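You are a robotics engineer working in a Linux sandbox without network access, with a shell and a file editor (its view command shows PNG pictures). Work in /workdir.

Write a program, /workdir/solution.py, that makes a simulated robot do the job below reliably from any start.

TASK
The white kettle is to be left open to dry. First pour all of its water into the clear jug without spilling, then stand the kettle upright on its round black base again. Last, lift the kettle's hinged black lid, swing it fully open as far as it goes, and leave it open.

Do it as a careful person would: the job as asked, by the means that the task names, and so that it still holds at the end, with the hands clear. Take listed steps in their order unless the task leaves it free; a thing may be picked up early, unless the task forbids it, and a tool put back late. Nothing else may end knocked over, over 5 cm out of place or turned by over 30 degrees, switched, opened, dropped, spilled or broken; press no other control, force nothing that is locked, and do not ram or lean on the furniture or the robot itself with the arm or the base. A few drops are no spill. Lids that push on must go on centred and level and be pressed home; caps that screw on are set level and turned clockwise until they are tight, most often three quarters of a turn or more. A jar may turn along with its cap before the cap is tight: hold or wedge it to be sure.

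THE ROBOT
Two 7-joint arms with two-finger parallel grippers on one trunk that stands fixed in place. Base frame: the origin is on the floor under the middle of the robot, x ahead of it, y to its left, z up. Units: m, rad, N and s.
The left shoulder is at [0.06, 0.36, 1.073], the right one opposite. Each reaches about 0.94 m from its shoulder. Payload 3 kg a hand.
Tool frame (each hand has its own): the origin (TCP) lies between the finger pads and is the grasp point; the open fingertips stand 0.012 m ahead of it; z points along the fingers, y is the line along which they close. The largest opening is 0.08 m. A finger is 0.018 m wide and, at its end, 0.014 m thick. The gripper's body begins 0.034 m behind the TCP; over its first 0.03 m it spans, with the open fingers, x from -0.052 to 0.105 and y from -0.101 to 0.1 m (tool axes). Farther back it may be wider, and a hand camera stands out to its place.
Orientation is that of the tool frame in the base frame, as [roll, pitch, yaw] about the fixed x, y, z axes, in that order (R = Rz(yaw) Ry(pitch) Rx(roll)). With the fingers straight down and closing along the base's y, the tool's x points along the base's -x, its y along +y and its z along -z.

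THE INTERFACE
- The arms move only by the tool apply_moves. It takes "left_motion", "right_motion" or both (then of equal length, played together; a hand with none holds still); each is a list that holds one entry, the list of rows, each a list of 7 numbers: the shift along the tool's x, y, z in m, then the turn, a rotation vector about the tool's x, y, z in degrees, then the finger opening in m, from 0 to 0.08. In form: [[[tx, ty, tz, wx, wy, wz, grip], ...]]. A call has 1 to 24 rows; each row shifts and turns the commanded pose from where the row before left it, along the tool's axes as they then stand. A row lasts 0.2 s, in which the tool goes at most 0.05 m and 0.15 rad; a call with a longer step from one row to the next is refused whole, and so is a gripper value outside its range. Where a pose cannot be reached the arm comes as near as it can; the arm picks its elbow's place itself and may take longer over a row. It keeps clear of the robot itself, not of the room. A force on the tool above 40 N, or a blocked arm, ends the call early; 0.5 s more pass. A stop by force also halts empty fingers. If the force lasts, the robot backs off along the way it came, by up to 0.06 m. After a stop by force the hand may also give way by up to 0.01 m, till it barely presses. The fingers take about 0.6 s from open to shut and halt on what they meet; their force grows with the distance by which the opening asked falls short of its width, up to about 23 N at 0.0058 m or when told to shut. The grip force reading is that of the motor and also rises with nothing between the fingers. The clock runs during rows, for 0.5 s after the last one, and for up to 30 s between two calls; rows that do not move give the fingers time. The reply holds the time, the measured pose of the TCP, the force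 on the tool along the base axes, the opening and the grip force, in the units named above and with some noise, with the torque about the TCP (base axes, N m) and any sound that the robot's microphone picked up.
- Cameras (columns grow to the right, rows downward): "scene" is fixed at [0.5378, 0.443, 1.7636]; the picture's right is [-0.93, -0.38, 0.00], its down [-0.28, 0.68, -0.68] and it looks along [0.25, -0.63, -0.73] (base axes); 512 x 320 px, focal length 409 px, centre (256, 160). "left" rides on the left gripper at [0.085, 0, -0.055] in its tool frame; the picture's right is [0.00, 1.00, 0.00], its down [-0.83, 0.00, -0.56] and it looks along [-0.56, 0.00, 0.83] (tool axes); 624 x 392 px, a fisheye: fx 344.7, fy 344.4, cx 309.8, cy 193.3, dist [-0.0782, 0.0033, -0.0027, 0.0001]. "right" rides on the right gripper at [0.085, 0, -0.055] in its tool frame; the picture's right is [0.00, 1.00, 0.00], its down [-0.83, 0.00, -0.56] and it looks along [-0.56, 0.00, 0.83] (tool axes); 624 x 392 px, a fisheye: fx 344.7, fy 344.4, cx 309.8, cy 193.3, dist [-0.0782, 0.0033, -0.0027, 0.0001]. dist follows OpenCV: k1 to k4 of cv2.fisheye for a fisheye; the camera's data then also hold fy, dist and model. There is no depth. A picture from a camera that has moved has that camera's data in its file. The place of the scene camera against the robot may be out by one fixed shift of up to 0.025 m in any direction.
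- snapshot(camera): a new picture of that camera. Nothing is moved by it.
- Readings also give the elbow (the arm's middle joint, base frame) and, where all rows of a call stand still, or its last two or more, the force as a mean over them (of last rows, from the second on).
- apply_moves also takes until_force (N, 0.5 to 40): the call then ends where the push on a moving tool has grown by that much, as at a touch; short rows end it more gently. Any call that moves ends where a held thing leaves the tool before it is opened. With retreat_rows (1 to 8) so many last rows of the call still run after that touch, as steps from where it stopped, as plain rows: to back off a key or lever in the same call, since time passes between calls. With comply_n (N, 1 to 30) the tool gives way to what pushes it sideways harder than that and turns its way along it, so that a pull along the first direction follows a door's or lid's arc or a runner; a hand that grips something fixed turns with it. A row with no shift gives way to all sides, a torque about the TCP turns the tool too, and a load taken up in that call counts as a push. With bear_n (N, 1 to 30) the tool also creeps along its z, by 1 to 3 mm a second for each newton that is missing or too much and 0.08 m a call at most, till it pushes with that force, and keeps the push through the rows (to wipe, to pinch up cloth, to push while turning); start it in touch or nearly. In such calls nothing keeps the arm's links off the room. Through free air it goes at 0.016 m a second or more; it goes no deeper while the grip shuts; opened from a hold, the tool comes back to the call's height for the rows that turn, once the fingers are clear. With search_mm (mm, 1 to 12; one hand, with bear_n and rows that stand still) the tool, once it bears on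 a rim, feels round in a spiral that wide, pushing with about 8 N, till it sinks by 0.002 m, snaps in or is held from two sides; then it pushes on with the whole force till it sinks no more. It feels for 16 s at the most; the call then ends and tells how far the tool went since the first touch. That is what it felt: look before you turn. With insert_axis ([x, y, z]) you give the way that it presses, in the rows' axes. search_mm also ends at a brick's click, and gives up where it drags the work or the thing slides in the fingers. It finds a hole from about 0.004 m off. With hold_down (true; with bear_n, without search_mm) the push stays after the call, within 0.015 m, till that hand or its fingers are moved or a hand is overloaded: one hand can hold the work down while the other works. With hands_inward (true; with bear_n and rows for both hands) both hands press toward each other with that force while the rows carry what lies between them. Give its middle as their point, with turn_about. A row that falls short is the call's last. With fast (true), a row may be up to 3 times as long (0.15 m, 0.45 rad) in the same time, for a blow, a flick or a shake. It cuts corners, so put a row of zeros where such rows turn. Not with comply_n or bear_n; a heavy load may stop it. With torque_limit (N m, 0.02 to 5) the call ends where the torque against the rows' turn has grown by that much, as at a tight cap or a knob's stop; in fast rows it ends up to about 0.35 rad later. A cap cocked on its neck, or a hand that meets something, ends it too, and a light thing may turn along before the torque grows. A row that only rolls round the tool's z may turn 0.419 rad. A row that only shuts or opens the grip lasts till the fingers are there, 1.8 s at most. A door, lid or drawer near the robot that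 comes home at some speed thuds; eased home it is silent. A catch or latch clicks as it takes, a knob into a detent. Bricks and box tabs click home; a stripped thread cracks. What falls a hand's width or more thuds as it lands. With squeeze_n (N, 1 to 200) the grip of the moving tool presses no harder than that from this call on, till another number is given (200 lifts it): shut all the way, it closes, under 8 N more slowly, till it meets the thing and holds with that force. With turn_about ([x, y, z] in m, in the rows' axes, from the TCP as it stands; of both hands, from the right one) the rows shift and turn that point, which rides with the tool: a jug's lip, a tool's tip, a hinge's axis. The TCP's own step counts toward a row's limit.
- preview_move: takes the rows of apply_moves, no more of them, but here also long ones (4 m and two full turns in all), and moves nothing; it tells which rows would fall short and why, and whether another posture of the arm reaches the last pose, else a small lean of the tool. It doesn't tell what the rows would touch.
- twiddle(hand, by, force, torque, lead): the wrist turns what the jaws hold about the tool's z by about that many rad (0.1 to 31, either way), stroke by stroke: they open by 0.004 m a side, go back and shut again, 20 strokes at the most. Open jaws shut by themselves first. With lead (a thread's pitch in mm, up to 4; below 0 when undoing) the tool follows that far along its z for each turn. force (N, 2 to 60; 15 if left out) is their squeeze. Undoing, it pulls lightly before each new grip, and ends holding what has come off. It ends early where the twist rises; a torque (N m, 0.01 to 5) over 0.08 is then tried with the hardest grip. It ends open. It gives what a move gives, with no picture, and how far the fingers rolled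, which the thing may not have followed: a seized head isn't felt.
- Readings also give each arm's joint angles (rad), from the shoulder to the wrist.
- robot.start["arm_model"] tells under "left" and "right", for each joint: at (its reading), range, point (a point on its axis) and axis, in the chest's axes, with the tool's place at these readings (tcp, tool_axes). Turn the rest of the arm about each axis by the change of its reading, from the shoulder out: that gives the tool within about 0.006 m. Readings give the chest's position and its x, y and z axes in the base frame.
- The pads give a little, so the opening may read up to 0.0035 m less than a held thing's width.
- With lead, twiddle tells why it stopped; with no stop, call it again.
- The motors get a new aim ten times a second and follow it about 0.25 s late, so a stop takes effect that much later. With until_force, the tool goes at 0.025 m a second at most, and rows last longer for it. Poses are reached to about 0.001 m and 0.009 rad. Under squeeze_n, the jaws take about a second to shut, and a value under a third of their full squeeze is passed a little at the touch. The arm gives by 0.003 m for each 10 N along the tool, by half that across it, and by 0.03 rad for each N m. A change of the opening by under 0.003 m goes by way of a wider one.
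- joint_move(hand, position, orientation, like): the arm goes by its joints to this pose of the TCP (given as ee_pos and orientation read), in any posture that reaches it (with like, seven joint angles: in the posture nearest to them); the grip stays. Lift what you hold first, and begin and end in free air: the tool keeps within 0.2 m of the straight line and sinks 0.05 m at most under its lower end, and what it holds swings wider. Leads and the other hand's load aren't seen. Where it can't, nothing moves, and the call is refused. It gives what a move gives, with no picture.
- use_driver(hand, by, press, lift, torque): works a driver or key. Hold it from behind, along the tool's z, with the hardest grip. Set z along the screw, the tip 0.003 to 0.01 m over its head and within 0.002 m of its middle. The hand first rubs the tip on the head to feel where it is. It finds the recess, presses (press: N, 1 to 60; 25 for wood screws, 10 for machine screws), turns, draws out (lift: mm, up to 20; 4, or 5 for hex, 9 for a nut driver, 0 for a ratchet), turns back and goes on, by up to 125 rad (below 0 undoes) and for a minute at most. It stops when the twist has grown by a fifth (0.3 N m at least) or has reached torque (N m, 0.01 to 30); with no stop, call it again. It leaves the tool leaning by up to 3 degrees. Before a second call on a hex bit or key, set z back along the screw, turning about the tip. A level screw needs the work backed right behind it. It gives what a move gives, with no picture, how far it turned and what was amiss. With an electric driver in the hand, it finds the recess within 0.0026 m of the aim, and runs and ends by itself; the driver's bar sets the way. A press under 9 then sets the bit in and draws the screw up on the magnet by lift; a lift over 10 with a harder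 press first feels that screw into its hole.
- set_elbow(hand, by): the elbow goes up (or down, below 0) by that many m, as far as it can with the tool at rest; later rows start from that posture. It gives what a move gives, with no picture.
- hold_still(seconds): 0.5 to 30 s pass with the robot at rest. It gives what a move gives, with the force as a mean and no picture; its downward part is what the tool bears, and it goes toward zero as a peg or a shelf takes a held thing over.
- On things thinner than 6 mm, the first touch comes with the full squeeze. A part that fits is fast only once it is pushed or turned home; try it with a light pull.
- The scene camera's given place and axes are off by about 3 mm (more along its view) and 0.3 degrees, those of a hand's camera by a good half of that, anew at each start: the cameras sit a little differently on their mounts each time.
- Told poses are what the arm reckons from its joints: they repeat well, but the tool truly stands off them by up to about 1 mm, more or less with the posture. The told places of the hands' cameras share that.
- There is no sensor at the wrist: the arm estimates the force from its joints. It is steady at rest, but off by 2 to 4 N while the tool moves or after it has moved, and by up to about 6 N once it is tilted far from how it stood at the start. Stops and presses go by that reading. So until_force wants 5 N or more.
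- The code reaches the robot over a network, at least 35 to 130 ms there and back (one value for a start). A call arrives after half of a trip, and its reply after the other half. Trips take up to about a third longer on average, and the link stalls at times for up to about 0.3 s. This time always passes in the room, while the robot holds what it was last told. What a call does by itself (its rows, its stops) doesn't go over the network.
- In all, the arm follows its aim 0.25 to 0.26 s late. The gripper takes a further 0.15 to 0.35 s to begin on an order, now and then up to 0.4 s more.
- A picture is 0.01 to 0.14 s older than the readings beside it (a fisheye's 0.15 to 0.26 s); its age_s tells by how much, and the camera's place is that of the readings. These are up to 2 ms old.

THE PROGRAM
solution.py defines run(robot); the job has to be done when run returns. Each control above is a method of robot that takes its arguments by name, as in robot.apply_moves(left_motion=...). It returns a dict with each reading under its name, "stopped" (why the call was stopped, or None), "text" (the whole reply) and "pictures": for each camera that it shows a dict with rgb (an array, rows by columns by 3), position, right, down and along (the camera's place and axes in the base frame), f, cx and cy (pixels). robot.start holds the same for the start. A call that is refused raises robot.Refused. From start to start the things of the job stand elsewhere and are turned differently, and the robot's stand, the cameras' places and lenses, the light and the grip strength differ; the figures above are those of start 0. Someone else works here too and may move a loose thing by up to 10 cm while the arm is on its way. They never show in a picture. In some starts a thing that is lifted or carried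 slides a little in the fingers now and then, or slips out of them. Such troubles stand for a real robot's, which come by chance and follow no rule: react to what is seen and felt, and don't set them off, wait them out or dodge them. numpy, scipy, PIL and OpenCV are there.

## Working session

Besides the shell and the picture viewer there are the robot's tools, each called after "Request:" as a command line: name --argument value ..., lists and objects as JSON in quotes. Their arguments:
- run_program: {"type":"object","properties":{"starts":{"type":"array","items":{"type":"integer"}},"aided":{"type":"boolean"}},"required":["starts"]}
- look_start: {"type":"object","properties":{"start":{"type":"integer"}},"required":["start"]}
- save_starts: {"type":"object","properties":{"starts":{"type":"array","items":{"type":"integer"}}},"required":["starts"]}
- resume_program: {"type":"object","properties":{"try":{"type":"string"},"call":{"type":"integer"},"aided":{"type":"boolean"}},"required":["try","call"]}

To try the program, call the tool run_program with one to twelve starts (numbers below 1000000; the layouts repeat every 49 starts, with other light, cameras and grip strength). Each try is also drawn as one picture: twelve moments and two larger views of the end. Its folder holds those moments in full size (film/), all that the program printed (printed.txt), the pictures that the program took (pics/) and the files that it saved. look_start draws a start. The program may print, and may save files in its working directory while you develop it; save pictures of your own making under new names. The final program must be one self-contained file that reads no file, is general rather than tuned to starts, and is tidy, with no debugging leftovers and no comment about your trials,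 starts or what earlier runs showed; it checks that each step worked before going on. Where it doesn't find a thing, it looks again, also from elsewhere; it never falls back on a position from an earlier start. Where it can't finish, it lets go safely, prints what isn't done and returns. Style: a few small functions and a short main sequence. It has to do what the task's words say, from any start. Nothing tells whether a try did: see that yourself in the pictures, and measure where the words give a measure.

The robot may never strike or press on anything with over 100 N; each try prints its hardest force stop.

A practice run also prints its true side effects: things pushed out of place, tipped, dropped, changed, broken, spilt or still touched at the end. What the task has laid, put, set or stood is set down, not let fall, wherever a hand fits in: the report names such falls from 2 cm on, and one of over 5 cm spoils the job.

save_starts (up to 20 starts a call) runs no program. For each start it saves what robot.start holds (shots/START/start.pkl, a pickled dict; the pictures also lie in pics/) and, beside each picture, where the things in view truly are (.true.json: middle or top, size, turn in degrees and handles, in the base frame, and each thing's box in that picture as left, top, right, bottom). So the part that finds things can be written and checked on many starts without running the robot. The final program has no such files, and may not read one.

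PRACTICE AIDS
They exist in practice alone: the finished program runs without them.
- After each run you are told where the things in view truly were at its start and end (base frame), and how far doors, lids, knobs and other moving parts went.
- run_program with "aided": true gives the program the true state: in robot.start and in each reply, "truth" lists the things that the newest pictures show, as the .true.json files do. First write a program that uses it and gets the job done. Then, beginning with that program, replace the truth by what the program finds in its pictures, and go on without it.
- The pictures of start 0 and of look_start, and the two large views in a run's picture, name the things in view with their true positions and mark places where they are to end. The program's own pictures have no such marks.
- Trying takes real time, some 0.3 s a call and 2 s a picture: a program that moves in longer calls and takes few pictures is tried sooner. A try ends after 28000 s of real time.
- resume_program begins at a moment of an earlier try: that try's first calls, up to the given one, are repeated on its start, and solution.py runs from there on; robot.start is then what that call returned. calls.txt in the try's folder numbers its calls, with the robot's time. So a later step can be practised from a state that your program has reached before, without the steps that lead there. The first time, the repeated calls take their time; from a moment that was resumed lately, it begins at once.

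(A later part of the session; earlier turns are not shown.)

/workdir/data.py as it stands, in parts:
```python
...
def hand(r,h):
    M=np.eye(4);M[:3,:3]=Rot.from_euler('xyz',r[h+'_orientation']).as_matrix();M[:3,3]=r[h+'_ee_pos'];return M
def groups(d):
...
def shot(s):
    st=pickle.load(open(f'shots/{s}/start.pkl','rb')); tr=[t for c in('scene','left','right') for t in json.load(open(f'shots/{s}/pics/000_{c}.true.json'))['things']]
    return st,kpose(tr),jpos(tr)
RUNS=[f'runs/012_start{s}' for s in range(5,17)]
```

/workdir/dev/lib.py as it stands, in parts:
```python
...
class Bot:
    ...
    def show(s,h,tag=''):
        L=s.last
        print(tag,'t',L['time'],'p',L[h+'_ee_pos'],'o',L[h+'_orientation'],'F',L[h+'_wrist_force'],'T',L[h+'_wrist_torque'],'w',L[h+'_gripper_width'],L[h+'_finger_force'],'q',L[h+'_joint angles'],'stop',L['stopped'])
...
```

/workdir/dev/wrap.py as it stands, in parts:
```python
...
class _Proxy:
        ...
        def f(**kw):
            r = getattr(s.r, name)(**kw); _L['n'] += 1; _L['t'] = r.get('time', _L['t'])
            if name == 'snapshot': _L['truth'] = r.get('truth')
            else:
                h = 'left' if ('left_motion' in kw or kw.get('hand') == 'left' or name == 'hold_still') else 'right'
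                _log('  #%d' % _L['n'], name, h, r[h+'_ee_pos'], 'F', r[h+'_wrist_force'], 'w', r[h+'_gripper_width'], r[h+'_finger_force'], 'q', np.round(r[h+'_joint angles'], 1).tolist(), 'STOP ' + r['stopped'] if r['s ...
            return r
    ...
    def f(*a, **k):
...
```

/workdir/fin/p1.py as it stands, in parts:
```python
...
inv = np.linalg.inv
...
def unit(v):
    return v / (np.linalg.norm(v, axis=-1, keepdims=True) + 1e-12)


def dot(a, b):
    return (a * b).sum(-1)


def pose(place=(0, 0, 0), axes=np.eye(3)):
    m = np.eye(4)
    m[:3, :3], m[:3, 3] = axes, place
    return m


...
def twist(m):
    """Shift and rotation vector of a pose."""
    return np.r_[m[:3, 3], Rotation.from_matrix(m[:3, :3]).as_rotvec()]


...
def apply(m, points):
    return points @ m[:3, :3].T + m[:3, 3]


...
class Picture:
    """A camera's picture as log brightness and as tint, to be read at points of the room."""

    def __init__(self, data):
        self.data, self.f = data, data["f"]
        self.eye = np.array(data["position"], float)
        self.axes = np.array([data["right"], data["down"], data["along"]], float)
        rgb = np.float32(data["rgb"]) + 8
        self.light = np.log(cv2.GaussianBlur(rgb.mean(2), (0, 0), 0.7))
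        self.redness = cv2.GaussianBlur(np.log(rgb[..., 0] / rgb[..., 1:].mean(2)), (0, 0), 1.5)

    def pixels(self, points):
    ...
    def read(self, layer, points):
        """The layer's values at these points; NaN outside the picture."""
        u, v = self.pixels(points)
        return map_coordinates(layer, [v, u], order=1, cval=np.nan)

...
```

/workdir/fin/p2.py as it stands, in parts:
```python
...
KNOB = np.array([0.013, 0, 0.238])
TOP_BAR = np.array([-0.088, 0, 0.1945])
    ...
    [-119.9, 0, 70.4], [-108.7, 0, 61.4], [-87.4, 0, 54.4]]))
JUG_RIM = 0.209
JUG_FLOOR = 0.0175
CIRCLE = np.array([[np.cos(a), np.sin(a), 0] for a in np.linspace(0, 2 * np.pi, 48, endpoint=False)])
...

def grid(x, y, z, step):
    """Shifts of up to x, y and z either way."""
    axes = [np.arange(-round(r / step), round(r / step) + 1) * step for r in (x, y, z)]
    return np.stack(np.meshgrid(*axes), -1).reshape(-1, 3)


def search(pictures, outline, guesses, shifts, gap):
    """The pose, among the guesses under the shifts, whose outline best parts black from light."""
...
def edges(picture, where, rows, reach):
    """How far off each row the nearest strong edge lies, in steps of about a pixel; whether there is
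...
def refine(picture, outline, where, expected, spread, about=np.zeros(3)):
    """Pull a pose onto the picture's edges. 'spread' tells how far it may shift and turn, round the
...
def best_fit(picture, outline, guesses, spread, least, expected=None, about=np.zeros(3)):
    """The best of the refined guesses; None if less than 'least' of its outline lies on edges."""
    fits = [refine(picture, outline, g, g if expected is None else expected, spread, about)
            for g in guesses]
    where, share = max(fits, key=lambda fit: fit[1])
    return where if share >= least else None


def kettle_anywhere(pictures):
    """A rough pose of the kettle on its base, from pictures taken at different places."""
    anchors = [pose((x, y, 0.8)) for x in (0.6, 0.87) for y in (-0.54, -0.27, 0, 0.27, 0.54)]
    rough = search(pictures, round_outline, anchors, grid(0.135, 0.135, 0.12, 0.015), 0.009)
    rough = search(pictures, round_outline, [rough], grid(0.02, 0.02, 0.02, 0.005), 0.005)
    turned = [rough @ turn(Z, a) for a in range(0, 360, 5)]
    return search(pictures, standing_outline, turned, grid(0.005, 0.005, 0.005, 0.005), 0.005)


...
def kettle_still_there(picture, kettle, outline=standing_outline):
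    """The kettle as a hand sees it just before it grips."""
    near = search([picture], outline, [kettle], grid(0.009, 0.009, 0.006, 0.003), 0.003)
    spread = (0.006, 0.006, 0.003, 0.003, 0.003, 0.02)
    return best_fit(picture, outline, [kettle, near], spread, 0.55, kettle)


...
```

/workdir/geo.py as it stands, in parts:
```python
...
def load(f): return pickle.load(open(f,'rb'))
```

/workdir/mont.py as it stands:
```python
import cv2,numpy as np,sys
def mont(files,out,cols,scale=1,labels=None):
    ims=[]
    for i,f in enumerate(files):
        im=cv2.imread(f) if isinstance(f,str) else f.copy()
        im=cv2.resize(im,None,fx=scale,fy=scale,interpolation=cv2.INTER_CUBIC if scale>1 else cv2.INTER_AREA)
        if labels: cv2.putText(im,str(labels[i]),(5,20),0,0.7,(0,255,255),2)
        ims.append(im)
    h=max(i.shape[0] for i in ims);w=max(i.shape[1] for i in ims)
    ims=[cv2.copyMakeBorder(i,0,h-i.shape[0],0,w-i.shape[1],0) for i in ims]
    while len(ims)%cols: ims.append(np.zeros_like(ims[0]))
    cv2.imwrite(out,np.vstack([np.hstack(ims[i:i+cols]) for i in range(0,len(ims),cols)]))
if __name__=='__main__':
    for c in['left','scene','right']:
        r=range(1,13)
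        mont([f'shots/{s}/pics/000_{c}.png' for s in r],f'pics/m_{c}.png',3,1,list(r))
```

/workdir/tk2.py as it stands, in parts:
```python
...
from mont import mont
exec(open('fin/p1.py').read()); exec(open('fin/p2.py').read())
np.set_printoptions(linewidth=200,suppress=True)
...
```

View /workdir/runs/014_start24/film.png

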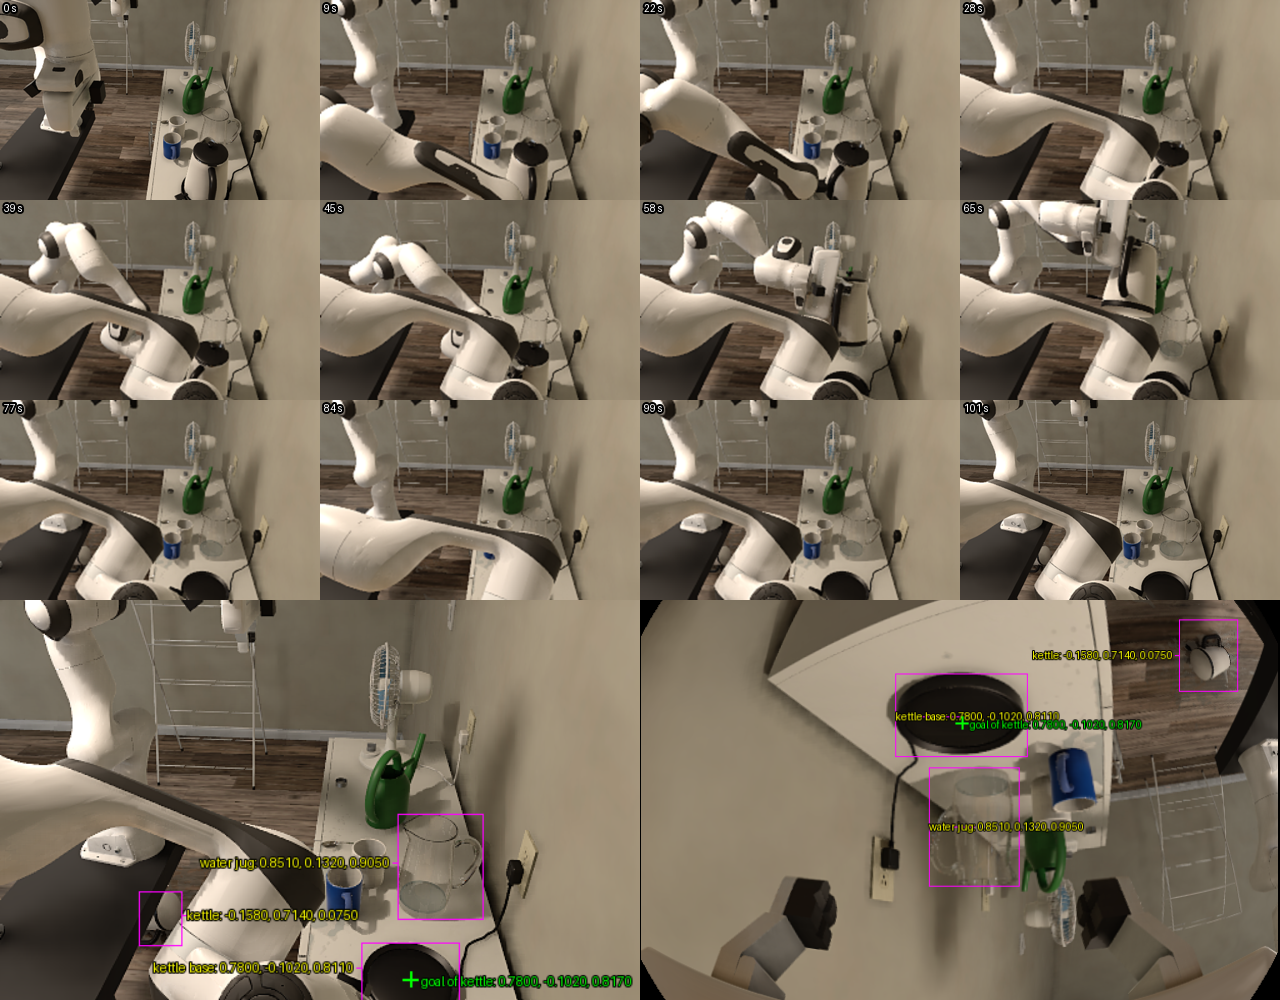

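```bash
cd /workdir && cat > th.py <<'EOF'
import sys,glob,re,numpy as np
TB=np.array([-88,0,194.5])
for d in sorted(glob.glob('runs/'+sys.argv[1]+'*')):
    H=[];E=[]
    for l in open(d+'/log.txt'):
        if 'ERR' in l and 'lip' in l:
            e=np.array(eval(re.search(r'ERR (\[.*?\])',l)[1])); eb=e[:3]+np.cross(e[3:]/57.3,TB)
            if 'hold [' in l: h=np.array(eval(re.search(r'hold (\[.*?\])',l)[1])); H.append(h[:3]-eb)
            elif not H: E.append(eb)
    H=np.array(H); print(d[9:],'W1',np.round(E[-2],1),'left',np.round(E[-1],1),'\n    depth',np.round(H[:,1]+2).astype(int),'x',np.round(H[[0,-1],0]).astype(int))
EOF
python th.py 01[34]; python - <<'EOF'
import cv2,glob,numpy as np
from mont import mont
fs=sorted(glob.glob('/workdir/runs/014_start24/pics/*.png')); print([f.split('/')[-1] for f in fs])
EOF
```

```text
start17 W1 [ 2.2  2.9 -3. ] left [-2.   1.4  2.9] 
    depth [ 0  0  0  0  0  0  0  0 -1  0 -1 -1 -3 -3 -3 -3 -3] x [-1 -1]
start18 W1 [ 4.   0.7 -1.8] left [-3.3  2.8  2.9] 
    depth [ 0  0 -1  0  0  0  0  0  0  0  0  0  0  0  0  0  0] x [-1 -2]
start19 W1 [ 1.9  0.1 -2. ] left [-1.2 -2.3  1.4] 
    depth [3 4 3 3 3 3 2 3 2 2 3 2 3 3 2 2 3] x [ 0 -2]
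start20 W1 [ 2.2 -0.8 -2. ] left [-4.   2.4  1.7] 
    depth [ 0  0  0  0  0  0  0 -1  0  0 -1  0 -3 -3 -4 -3 -3] x [ 4 -1]
start21 W1 [ 0.1 -1.5 -4. ] left [-3.3  0.2  2.3] 
    depth [3 3 3 3 3 3 3 3 4 4 3 4 3 3 3 3 3] x [ 0 -1]
start22 W1 [-1.5 -1.1 -0. ] left [ 1.5 -0.5  2.2] 
    depth [3 2 2 3 3 3 3 2 3 3 3 3 3 2 3 2 3] x [ 0 -2]
start23 W1 [ 1.  -2.4 -0.8] left [-0.5  2.4  0.7] 
    depth [3 2 2 2 3 3 3 3 2 3 3 3 2 3 3 3 2] x [-2 -1]
start24 W1 [ 1.9 -1.2 -2.6] left [ 2.8 -4.9  0.1] 
    depth [4 6] x [-1 -1]
start25 W1 [-0.5  1.  -1.6] left [-1.4  5.4  1.7] 
    depth [-1 -1 -1 -1 -2 -1 -2 -3 -3 -2 -2 -2 -3 -3 -3 -3 -3] x [ 0 -1]
start26 W1 [ 3.   2.3 -2.6] left [-0.2  2.2  2.4] 
    depth [-1 -1  0 -1 -1  0 -1  0  0  0  0 -1 -1  0 -1 -1 -1] x [-2 -1]
start27 W1 [-0.8 -2.7 -0.4] left [-3.2  5.3  2.3] 
    depth [ 0  1  0  0  0  0  1  0  0  0  0  0 -1 -1 -1 -1 -1] x [ 3 -1]
start28 W1 [ 2.   1.7 -0.1] left [0.1 1.5 0.6] 
    depth [ 0  0  1  1  0  1  0  1  0  0  0 -1 -1 -1 -1 -1 -1] x [-2 -2]
start29 W1 [ 0.3  0.4 -0.4] left [-3.  -0.6  3.7] 
    depth [2 2 1 1 1 1 1 1 1 1 1 1 1 1 1 1 1] x [ 0 -1]
['000_left.png', '000_right.png', '000_scene.png', '002_right.png', '005_right.png', '015_right.png', '017_left.png', '022_left.png', '029_right.png', '031_right.png', '040_right.png', '042_right.png', '045_right.png', '048_right.png', '051_right.png', '053_right.png', '057_right.png', '059_right.png', '062_right.png']
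```

```bash
cd /workdir && cat > fg.py <<'EOF'
from tk2 import *
ims=[]
for d in ('runs/012_start5','runs/012_start8'):
  G=groups(d)
  for name,cam in(('bar','left'),('grip','right'),('pour91','right')):
    g=[g for g in G if g['name']==name][0]; pic=Picture(g['pics'][cam]); H=hand(g['read'],'left')
    im=pic.data['rgb'][...,::-1]; im=(255*(im/255.)**0.55).astype(np.uint8)
    w=g['read']['left_gripper_width']/2
    c=np.array(pic.pixels(apply(H,np.array([0,w if cam=='left' else 0,-0.01])))); r=70 if cam=='left' else 45; s=520/(2*r)
    M=np.array([[s,0,260-s*c[0]],[0,s,260-s*c[1]]]); im=cv2.warpAffine(im,M,(520,520),flags=cv2.INTER_CUBIC)
    for sy in(1,-1):
      for x in(-.009,.009):
        for z in np.arange(-.02,.0121,.004):
            u,v=pic.pixels(apply(H,np.array([x,sy*w,z]))); p=M@[u,v,1]; cv2.circle(im,(int(p[0]),int(p[1])),2,(0,0,255) if abs(z)<1e-4 else (0,255,0),-1)
    ims.append(im)
mont(ims,'pics/a.png',3)
EOF
python fg.py
```

```text
(no output)
```

View /workdir/pics/a.png

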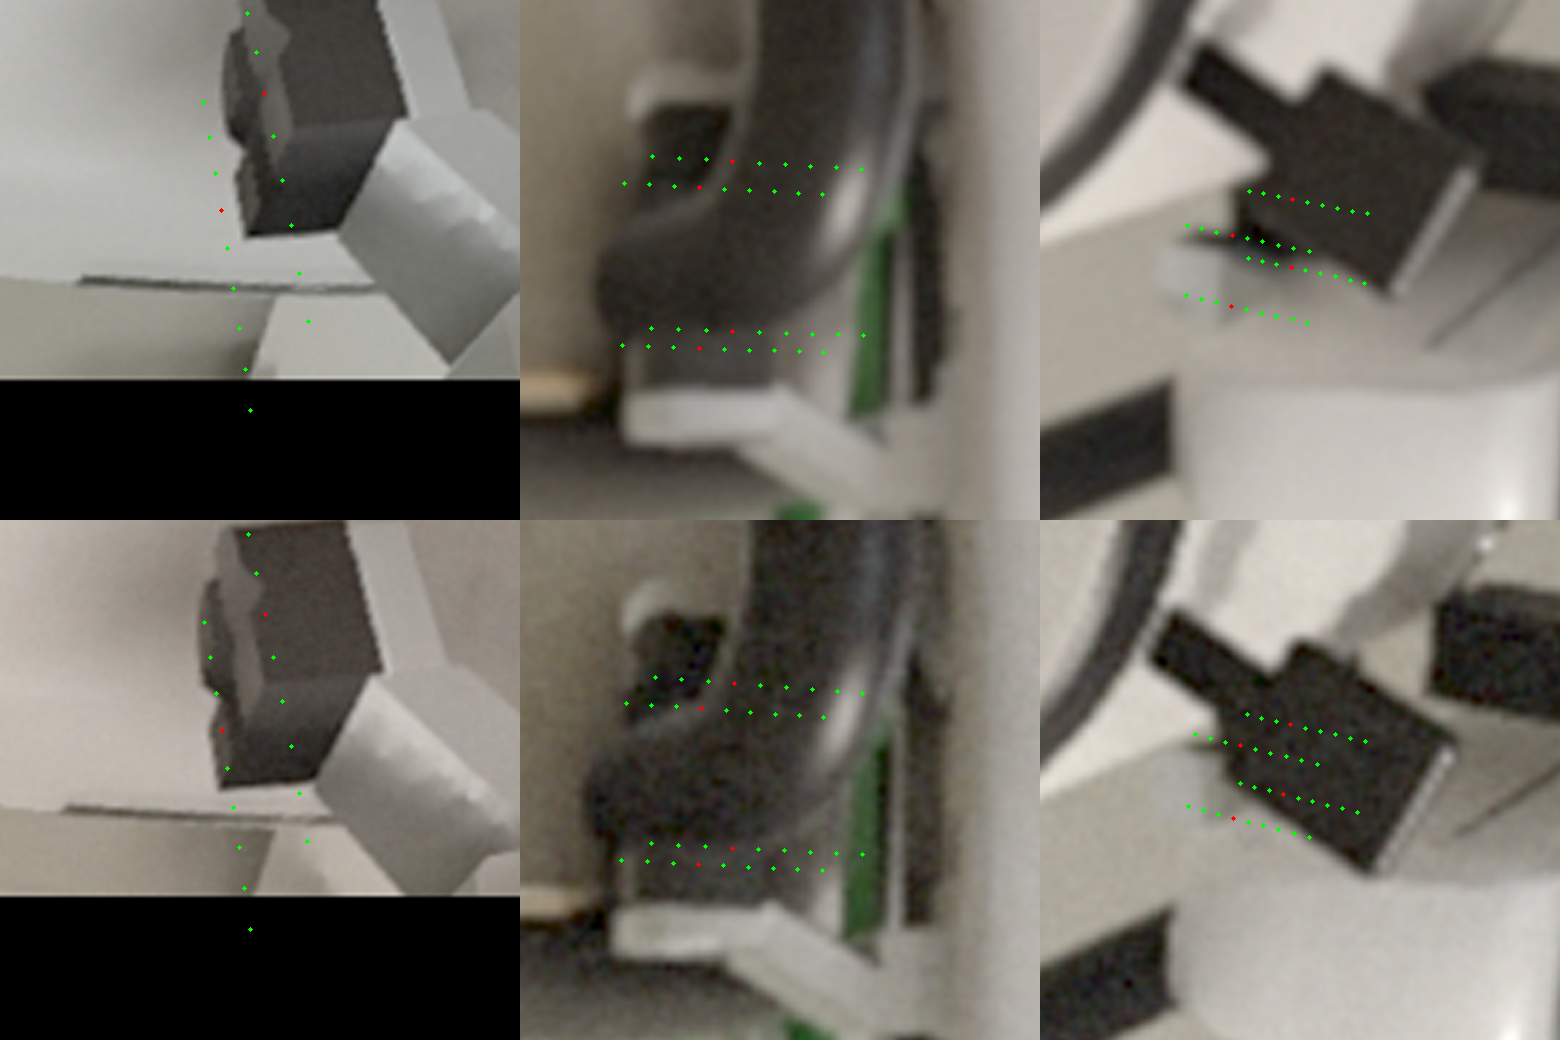

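```bash
cd /workdir && cat > fg2.py <<'EOF'
from tk2 import *
ims=[]
for s in range(0,6):
    st,K,J=shot(s)
    for c in('left','right'):
        im=st['pictures'][c]['rgb'][...,::-1]; im=(255*(im/255.)**0.6).astype(np.uint8); ims.append(im[220:,60:564].copy())
        d=st['pictures'][c]; print(c,d['f'],d['fy'],d['cx'],d['cy'],d['dist'],st[c+'_gripper_width'])
mont(ims,'pics/a.png',3)
EOF
python fg2.py
```

```text
left 344.7 344.4 309.8 193.3 [-0.0782  0.0033 -0.0027  0.0001] 0.0799
right 344.7 344.4 309.8 193.3 [-0.0782  0.0033 -0.0027  0.0001] 0.0799
left 344.7 344.4 309.8 193.3 [-0.0782  0.0033 -0.0027  0.0001] 0.08
right 344.7 344.4 309.8 193.3 [-0.0782  0.0033 -0.0027  0.0001] 0.08
left 344.7 344.4 309.8 193.3 [-0.0782  0.0033 -0.0027  0.0001] 0.08
right 344.7 344.4 309.8 193.3 [-0.0782  0.0033 -0.0027  0.0001] 0.08
left 344.7 344.4 309.8 193.3 [-0.0782  0.0033 -0.0027  0.0001] 0.08
right 344.7 344.4 309.8 193.3 [-0.0782  0.0033 -0.0027  0.0001] 0.08
left 344.7 344.4 309.8 193.3 [-0.0782  0.0033 -0.0027  0.0001] 0.0801
right 344.7 344.4 309.8 193.3 [-0.0782  0.0033 -0.0027  0.0001] 0.0801
left 344.7 344.4 309.8 193.3 [-0.0782  0.0033 -0.0027  0.0001] 0.08
right 344.7 344.4 309.8 193.3 [-0.0782  0.0033 -0.0027  0.0001] 0.08
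```

View /workdir/pics/a.png

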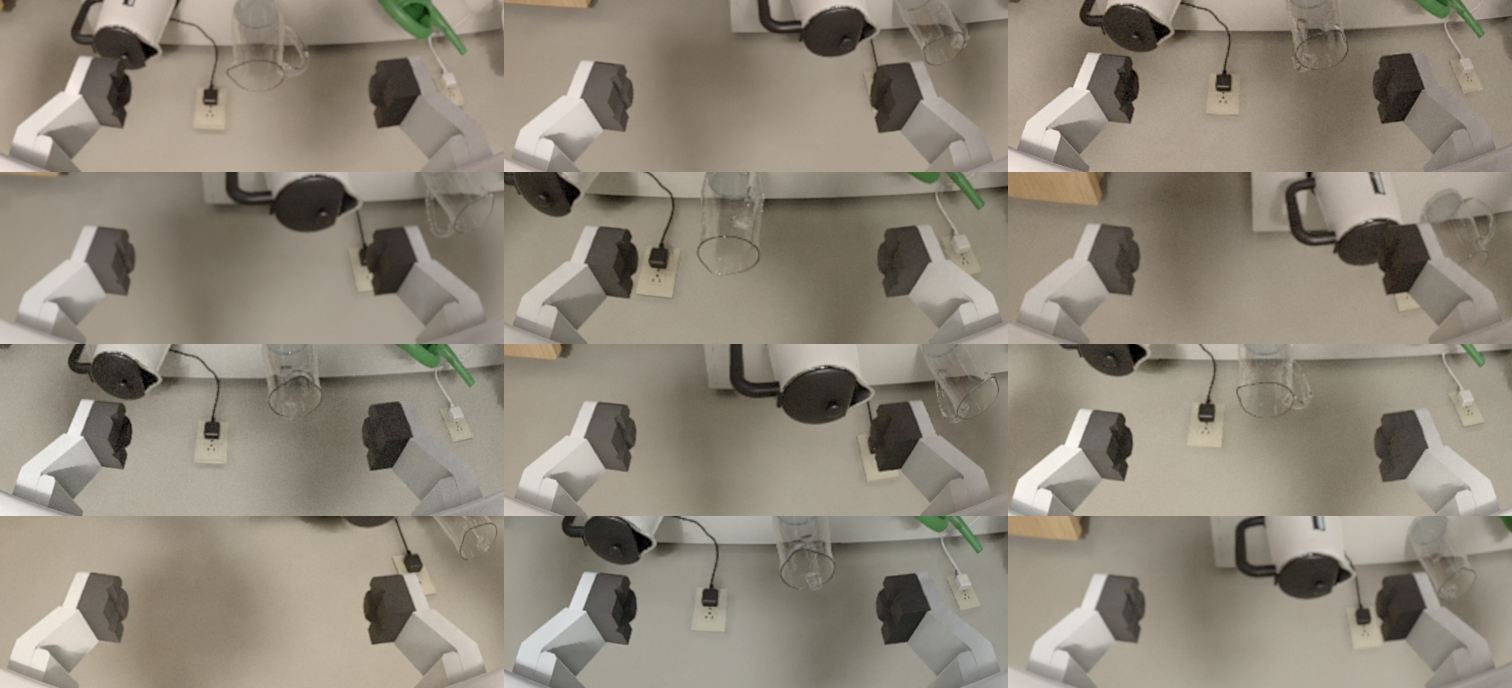

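```bash
cd /workdir && cat > fg3.py <<'EOF'
from tk2 import *
ims=[]
st,K,J=shot(5); d=st['pictures']['left']; im=d['rgb'][...,::-1]; im=(255*(im/255.)**0.6).astype(np.uint8)
for x0 in(120,410):
    c=cv2.resize(im[268:358,x0:x0+90],None,fx=8,fy=8,interpolation=cv2.INTER_CUBIC)
    for k in range(0,90,10):
        cv2.putText(c,str(x0+k),(k*8+4,12),0,0.4,(0,0,255)); cv2.putText(c,str(268+k),(0,k*8+8),0,0.4,(0,0,255))
        for j in range(0,90,10): cv2.circle(c,(k*8+4,j*8+4),1,(0,255,255),-1)
    ims.append(c)
mont(ims,'pics/a.png',2)
EOF
python fg3.py
```

```text
(no output)
```

View /workdir/pics/a.png

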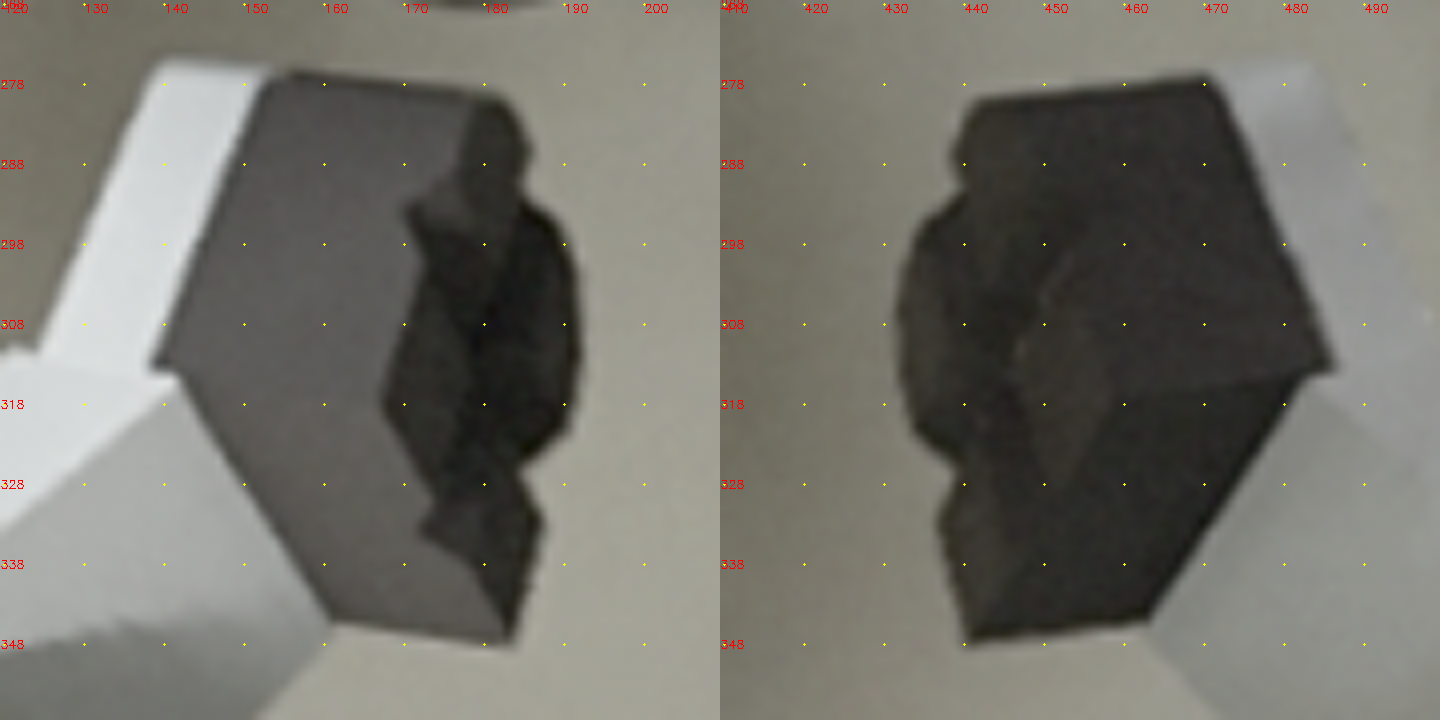

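```bash
cd /workdir && cat > fg4.py <<'EOF'
from tk2 import *
from scipy.optimize import least_squares
st,K,J=shot(5); pic=Picture(st['pictures']['left']); H=hand(st,'left')
px=[(442,280),(471,276.5),(486.5,314),(482,315),(463,345.5),(440.5,348)]; xs=[.009,.009,.009,.009,-.009,-.009]
C=np.array([[x,*least_squares(lambda q:np.array(pic.pixels(apply(H,np.array([x,*q]))))-p,[.04,0]).x] for p,x in zip(px,xs)]); print(np.round(1e3*C,1))
SEG=[(0,1),(1,2),(3,4),(4,5)]
def pad_outline(eye):
    rows=[]
    for a,b in SEG:
        p=C[a]+np.linspace(.15,.85,8)[:,None]*(C[b]-C[a]); n=unit(np.cross(C[b]-C[a],eye-p)); rows.append(np.c_[p,n])
    rows=np.vstack(rows); return np.vstack([rows,rows*[1,-1,1,1,-1,1]])
S=[shot(s)[0] for s in range(49)]; P=[(Picture(s['pictures'][c]),hand(s,c)) for s in S for c in('left','right')]
for it in range(4):
    R=[];O=[]
    for pic,H in P:
        g=search([pic],pad_outline,[H],grid(.008,.008,.008,.002),.001)
        w,sh=refine(pic,pad_outline,g,H,(.005,.005,.005,1e-4,1e-4,1e-4)); R.append([*(1e3*twist(inv(H)@w)[:3]),sh])
        rows=pad_outline(apply(inv(w),pic.eye)); off,f,stp,_=edges(pic,w,rows,3); O.append(np.where(f,off*stp,np.nan))
    R=np.array(R); O=np.array(O); print('mean',np.round(R.mean(0),2),'sd',np.round(R.std(0),2),'min',np.round(R.min(0),2),'max',np.round(R.max(0),2),'res',np.round(1e3*np.nanstd(O),2))
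    m=np.nanmedian(O,0); m=(m[:32]+m[32:])/2; print(np.round(1e3*m,2))
    eye=np.array([.085,0,-.055]); tgt=pad_outline(eye)[:32]; T=tgt[:,:3]+m[:,None]*tgt[:,3:]+1e-3*R.mean(0)[:3]*[1,0,1]; C0=C.copy()
    def res(v):
        global C
        C=C0+np.c_[np.zeros(6),v.reshape(6,2)]; r=pad_outline(eye)[:32]; return np.r_[dot(r[:,:3]-T,r[:,3:]),0.05*v]
    v=least_squares(res,np.zeros(12),x_scale=1e-3).x; res(v); print(np.round(1e3*C,1).tolist())
print(np.round(np.corrcoef(R[:,:3].T),2))
EOF
python fg4.py
```

```text
[[ 9.  39.   8.2]
 [ 9.  49.5  8.4]
 [ 9.  49.8 -6.9]
 [ 9.  48.2 -7. ]
 [-9.  48.8 -6.7]
 [-9.  40.6 -6.2]]
mean [ 0.62 -2.89  1.83  0.29] sd [6.22 5.45 5.99 0.09] min [-10.72 -13.17 -11.41   0.  ] max [12.8  10.81 13.18  0.5 ] res 0.62
[-0.1  -0.11  0.07  0.   -0.16 -0.13  0.04  0.07 -0.06 -0.04 -0.05 -0.05 -0.03 -0.02 -0.    0.    0.24  0.56  0.6   0.49  0.31 -0.39 -0.77 -0.41  0.29 -0.17 -0.07 -0.25 -0.25  0.39  0.37  0.61]
[[9.0, 38.9, 10.7], [9.0, 50.0, 10.8], [9.0, 50.2, -6.9], [9.0, 46.6, -5.9], [-9.0, 49.8, -5.0], [-9.0, 41.0, -3.5]]
mean [-0.45 -2.27  4.11  0.29] sd [6.   6.58 4.67 0.07] min [-13.25 -12.33  -6.97   0.16] max [10.23 11.09 13.5   0.5 ] res 0.66
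[-0.06  0.01 -0.   -0.11 -0.18 -0.09  0.02 -0.    0.04  0.1   0.01  0.03  0.02  0.03  0.02 -0.05  0.69  0.38  0.52  0.37  0.25 -0.02 -0.26 -0.79 -0.1   0.58 -0.09  0.14  0.09  0.22  0.64  0.7 ]
[[9.0, 38.9, 14.4], [9.0, 49.6, 14.5], [9.0, 50.1, -6.9], [9.0, 44.0, -4.6], [-9.0, 50.2, -1.5], [-9.0, 42.3, 0.8]]
mean [-0.17 -1.59  4.64  0.31] sd [5.61 7.56 4.49 0.07] min [ -8.15 -12.45  -7.02   0.11] max [12.86 11.85 14.35  0.5 ] res 0.7
[-0.06 -0.03 -0.03 -0.05 -0.22 -0.02  0.02  0.03  0.06 -0.04  0.06  0.06  0.07  0.05  0.02 -0.21  0.25  0.27  0.24  0.18  0.09  0.02  0.02 -0.01 -0.32  0.25  0.4   0.28  0.41  0.18 -0.03  0.82]
[[9.0, 38.9, 19.0], [9.0, 49.4, 19.0], [9.0, 50.2, -6.9], [9.0, 42.1, -3.9], [-9.0, 50.2, 2.9], [-9.0, 44.2, 5.4]]
mean [ 2.27 -2.43  4.35  0.33] sd [5.25 6.92 4.53 0.06] min [ -7.37  -9.84 -13.32   0.19] max [12.78 10.08 10.83  0.48] res 0.71
[ 0.02 -0.    0.01 -0.08 -0.12 -0.12 -0.14 -0.12  0.03 -0.09  0.1  -0.04 -0.03 -0.   -0.03 -0.2  -0.13 -0.07 -0.01  0.1   0.11  0.18  0.15  0.31  0.21 -0.13 -0.16 -0.16  0.11  0.52  1.    0.8 ]
[[9.0, 38.7, 25.6], [9.0, 50.8, 26.0], [9.0, 52.1, -6.9], [9.0, 41.2, -3.6], [-9.0, 50.8, 8.4], [-9.0, 48.4, 10.4]]
[[1.   0.36 0.46]
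 [0.36 1.   0.15]
 [0.46 0.15 1.  ]]
```

```bash
cd /workdir && sed -i 's/np.cross(C\[b\]-C\[a\],eye-p)/np.cross(C[b]-C[a],p-eye)/' fg4.py && python fg4.py
```

```text
[[ 9.  39.   8.2]
 [ 9.  49.5  8.4]
 [ 9.  49.8 -6.9]
 [ 9.  48.2 -7. ]
 [-9.  48.8 -6.7]
 [-9.  40.6 -6.2]]
mean [-0.41 -0.35  1.65  0.98] sd [1.8  1.49 2.2  0.04] min [-5.56 -4.03 -2.98  0.88] max [3.41 4.08 6.94 1.  ] res 0.14
[ 0.03  0.05  0.06  0.05  0.05  0.05  0.04  0.04  0.02  0.   -0.01 -0.02 -0.04 -0.06 -0.08 -0.11  0.07  0.06  0.04  0.02  0.   -0.02 -0.03 -0.05 -0.04 -0.02 -0.    0.02  0.04  0.05  0.07  0.08]
[[9.0, 38.9, 9.5], [9.0, 49.3, 9.8], [9.0, 49.4, -6.9], [9.0, 47.4, -6.3], [-9.0, 48.5, -5.2], [-9.0, 40.6, -4.9]]
mean [ 0.   -0.35  0.    0.98] sd [1.79 1.49 2.18 0.04] min [-5.11 -4.02 -4.6   0.88] max [3.8  4.07 5.26 1.  ] res 0.12
[-0.    0.01  0.01  0.    0.01 -0.   -0.   -0.    0.   -0.    0.    0.   -0.01 -0.01 -0.02 -0.01  0.02  0.02  0.01 -0.   -0.   -0.   -0.   -0.01 -0.01 -0.01  0.    0.01  0.01  0.01  0.01  0.01]
[[9.0, 38.9, 9.5], [9.0, 49.3, 9.8], [9.0, 49.4, -6.9], [9.0, 47.4, -6.3], [-9.0, 48.5, -5.2], [-9.0, 40.6, -4.9]]
mean [ 0.   -0.35  0.    0.98] sd [1.79 1.49 2.18 0.04] min [-5.11 -4.02 -4.6   0.88] max [3.8  4.07 5.26 1.  ] res 0.12
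[-0.01  0.    0.   -0.    0.   -0.   -0.   -0.   -0.   -0.    0.    0.   -0.   -0.   -0.01 -0.    0.01  0.01  0.   -0.   -0.    0.    0.    0.   -0.   -0.    0.    0.01  0.01  0.    0.    0.  ]
[[9.0, 38.9, 9.5], [9.0, 49.3, 9.8], [9.0, 49.4, -6.9], [9.0, 47.4, -6.3], [-9.0, 48.5, -5.2], [-9.0, 40.6, -5.0]]
mean [ 0.   -0.35  0.    0.98] sd [1.79 1.49 2.18 0.04] min [-5.11 -4.02 -4.6   0.88] max [3.8  4.07 5.26 1.  ] res 0.12
[-0.01  0.    0.   -0.    0.   -0.01 -0.   -0.   -0.   -0.    0.    0.   -0.   -0.   -0.01 -0.    0.    0.   -0.   -0.   -0.    0.    0.    0.   -0.   -0.    0.    0.01  0.01 -0.    0.   -0.  ]
[[9.0, 38.9, 9.5], [9.0, 49.3, 9.8], [9.0, 49.4, -6.9], [9.0, 47.4, -6.3], [-9.0, 48.5, -5.2], [-9.0, 40.6, -5.0]]
[[ 1.   -0.02 -0.66]
 [-0.02  1.    0.07]
 [-0.66  0.07  1.  ]]
```

```bash
cd /workdir && python - <<'EOF'
p=open('fin/p1.py').read()
p=p.replace('''    def __init__(self, data):
        self.data, self.f = data, data["f"]
        self.eye = np.array(data["position"], float)
        self.axes = np.array([data["right"], data["down"], data["along"]], float)
''','''    def __init__(self, data, mount_error=np.zeros(3)):
        self.data, self.f = data, data["f"]
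        self.axes = np.array([data["right"], data["down"], data["along"]], float)
        self.eye = data["position"] + mount_error @ self.axes
''')
open('fin/p1.py','w').write(p)
p=open('fin/p2.py').read()
p=p.replace('''JUG_RIM = 0.209
''','''PAD_EDGES = 1e-3 * np.array([  # of an open finger, in the tool's frame
    [(9, 38.9, 9.5), (9, 49.3, 9.8)], [(9, 49.3, 9.8), (9, 49.4, -6.9)],
    [(9, 47.4, -6.3), (-9, 48.5, -5.2)], [(-9, 48.5, -5.2), (-9, 40.6, -5)]])
JUG_RIM = 0.209
''')
p=p.replace('''def grid(x, y, z, step):''','''def pads_outline(eye):
    a, b = PAD_EDGES[:, :1], PAD_EDGES[:, 1:]
    points = a + np.linspace(0.15, 0.85, 8)[:, None] * (b - a)
    rows = np.concatenate([points, unit(np.cross(b - a, points - eye))], -1).reshape(-1, 6)
    return np.vstack([rows, rows * (1, -1, 1, 1, -1, 1)])


def grid(x, y, z, step):''')
p=p.replace('''def kettle_anywhere(pictures):''','''def mount_error(picture, tool):
    """How far a hand's camera sits from its told place, in its own axes, as the open fingers show."""
    near = search([picture], pads_outline, [tool], grid(0.008, 0.008, 0.008, 0.002), 0.001)
    seen = best_fit(picture, pads_outline, [near], (0.005, 0.005, 0.005, 1e-4, 1e-4, 1e-4), 0.6, tool)
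    return np.zeros(3) if seen is None else picture.axes @ (tool - seen)[:3, 3]


def kettle_anywhere(pictures):''')
open('fin/p2.py','w').write(p)
EOF
cat > tk6.py <<'EOF'
from tk2 import *
D={}
for d in RUNS:
    G=groups(d); st=pickle.load(open(d+'/start.pkl','rb')); me={c:mount_error(Picture(st['pictures'][c]),hand(st,c)) for c in('left','right')}
    for g in G:
        c='right' if 'right' in g['pics'] else 'left'; K=g['K']; n=g['name']
        for cal in(0,1):
            pic=Picture(g['pics'][c],me[c]*cal); r=None; P=TOP_BAR
            if n in('kettle','turned'): r=best_fit(pic,standing_outline,[K],(0.02,0.02,0.01,0.02,0.02,0.3),0.6)
            if n in('post','bar','knob'): r=kettle_still_there(pic,K); P=KNOB if n=='knob' else P
            if n in('pour91',): r=best_fit(pic,lifted_outline,[K],(0.005,0.003,0.002,0.06,0.2,0.05),0.55,K,TOP_BAR)
            if r is not None: D.setdefault(n+str(cal),[]).append(twist(inv(K@pose(P))@r@pose(P))*sc)
for k,E in D.items(): E=np.array(E); print(k.ljust(9),'mean',np.round(E.mean(0),1),'sd',np.round(E.std(0),1),'max',np.round(np.abs(E).max(0),1))
EOF
python tk6.py
```

```text
kettle0   mean [-1.3  0.2  0.2 -0.4  0.   0.1] sd [2.  1.5 1.9 0.2 0.2 0.1] max [4.4 2.9 3.8 0.6 0.3 0.3]
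kettle1   mean [-1.4  0.7  0.6 -0.4  0.   0.1] sd [0.7 0.5 0.6 0.2 0.2 0.1] max [2.8 1.6 1.6 0.6 0.3 0.3]
post0     mean [-0.1 -0.8  0.5  0.  -0.  -0.1] sd [2.6 1.  1.1 0.  0.  0.1] max [4.4 1.8 2.1 0.1 0.  0.2]
post1     mean [-0.5 -0.3  0.4  0.  -0.  -0.1] sd [0.7 0.3 0.7 0.  0.  0.1] max [2.3 0.9 2.1 0.1 0.  0.3]
turned0   mean [ 1.5  0.1 -1.1 -0.3 -0.  -0.3] sd [2.7 1.5 1.5 0.1 0.2 0.2] max [4.8 2.6 3.1 0.5 0.4 0.5]
turned1   mean [ 0.8  0.2 -0.8 -0.3 -0.1 -0.3] sd [0.4 0.6 0.9 0.1 0.2 0.2] max [1.5 1.2 1.8 0.5 0.4 0.5]
bar0      mean [-1.8  1.2  2.6 -0.  -0.1 -0.2] sd [2.7 1.7 1.8 0.  0.  0.2] max [6.2 4.5 5.8 0.1 0.1 0.7]
bar1      mean [-1.2 -0.3  2.  -0.  -0.1 -0.2] sd [1.7 1.4 1.3 0.  0.  0.2] max [3.3 2.5 4.3 0.1 0.1 0.6]
pour910   mean [ 0.4 -0.9 -0.1  0.2 -0.3 -0.2] sd [1.8 0.8 0.6 0.2 0.3 0.4] max [3.6 2.3 1.1 0.6 0.9 1. ]
pour911   mean [ 0.1 -0.7 -0.1  0.2 -0.3 -0.2] sd [0.9 0.5 0.2 0.2 0.1 0.3] max [1.7 1.4 0.4 0.7 0.5 0.6]
knob0     mean [ 0.7 -0.1 -0.4 -0.  -0.  -0.1] sd [2.6 1.1 1.8 0.  0.  0.1] max [4.4 2.2 3.8 0.  0.  0.2]
knob1     mean [ 0.4  0.2  0.  -0.  -0.  -0.1] sd [1.  1.  0.7 0.  0.  0.1] max [2.3 2.8 1.1 0.  0.  0.2]
```

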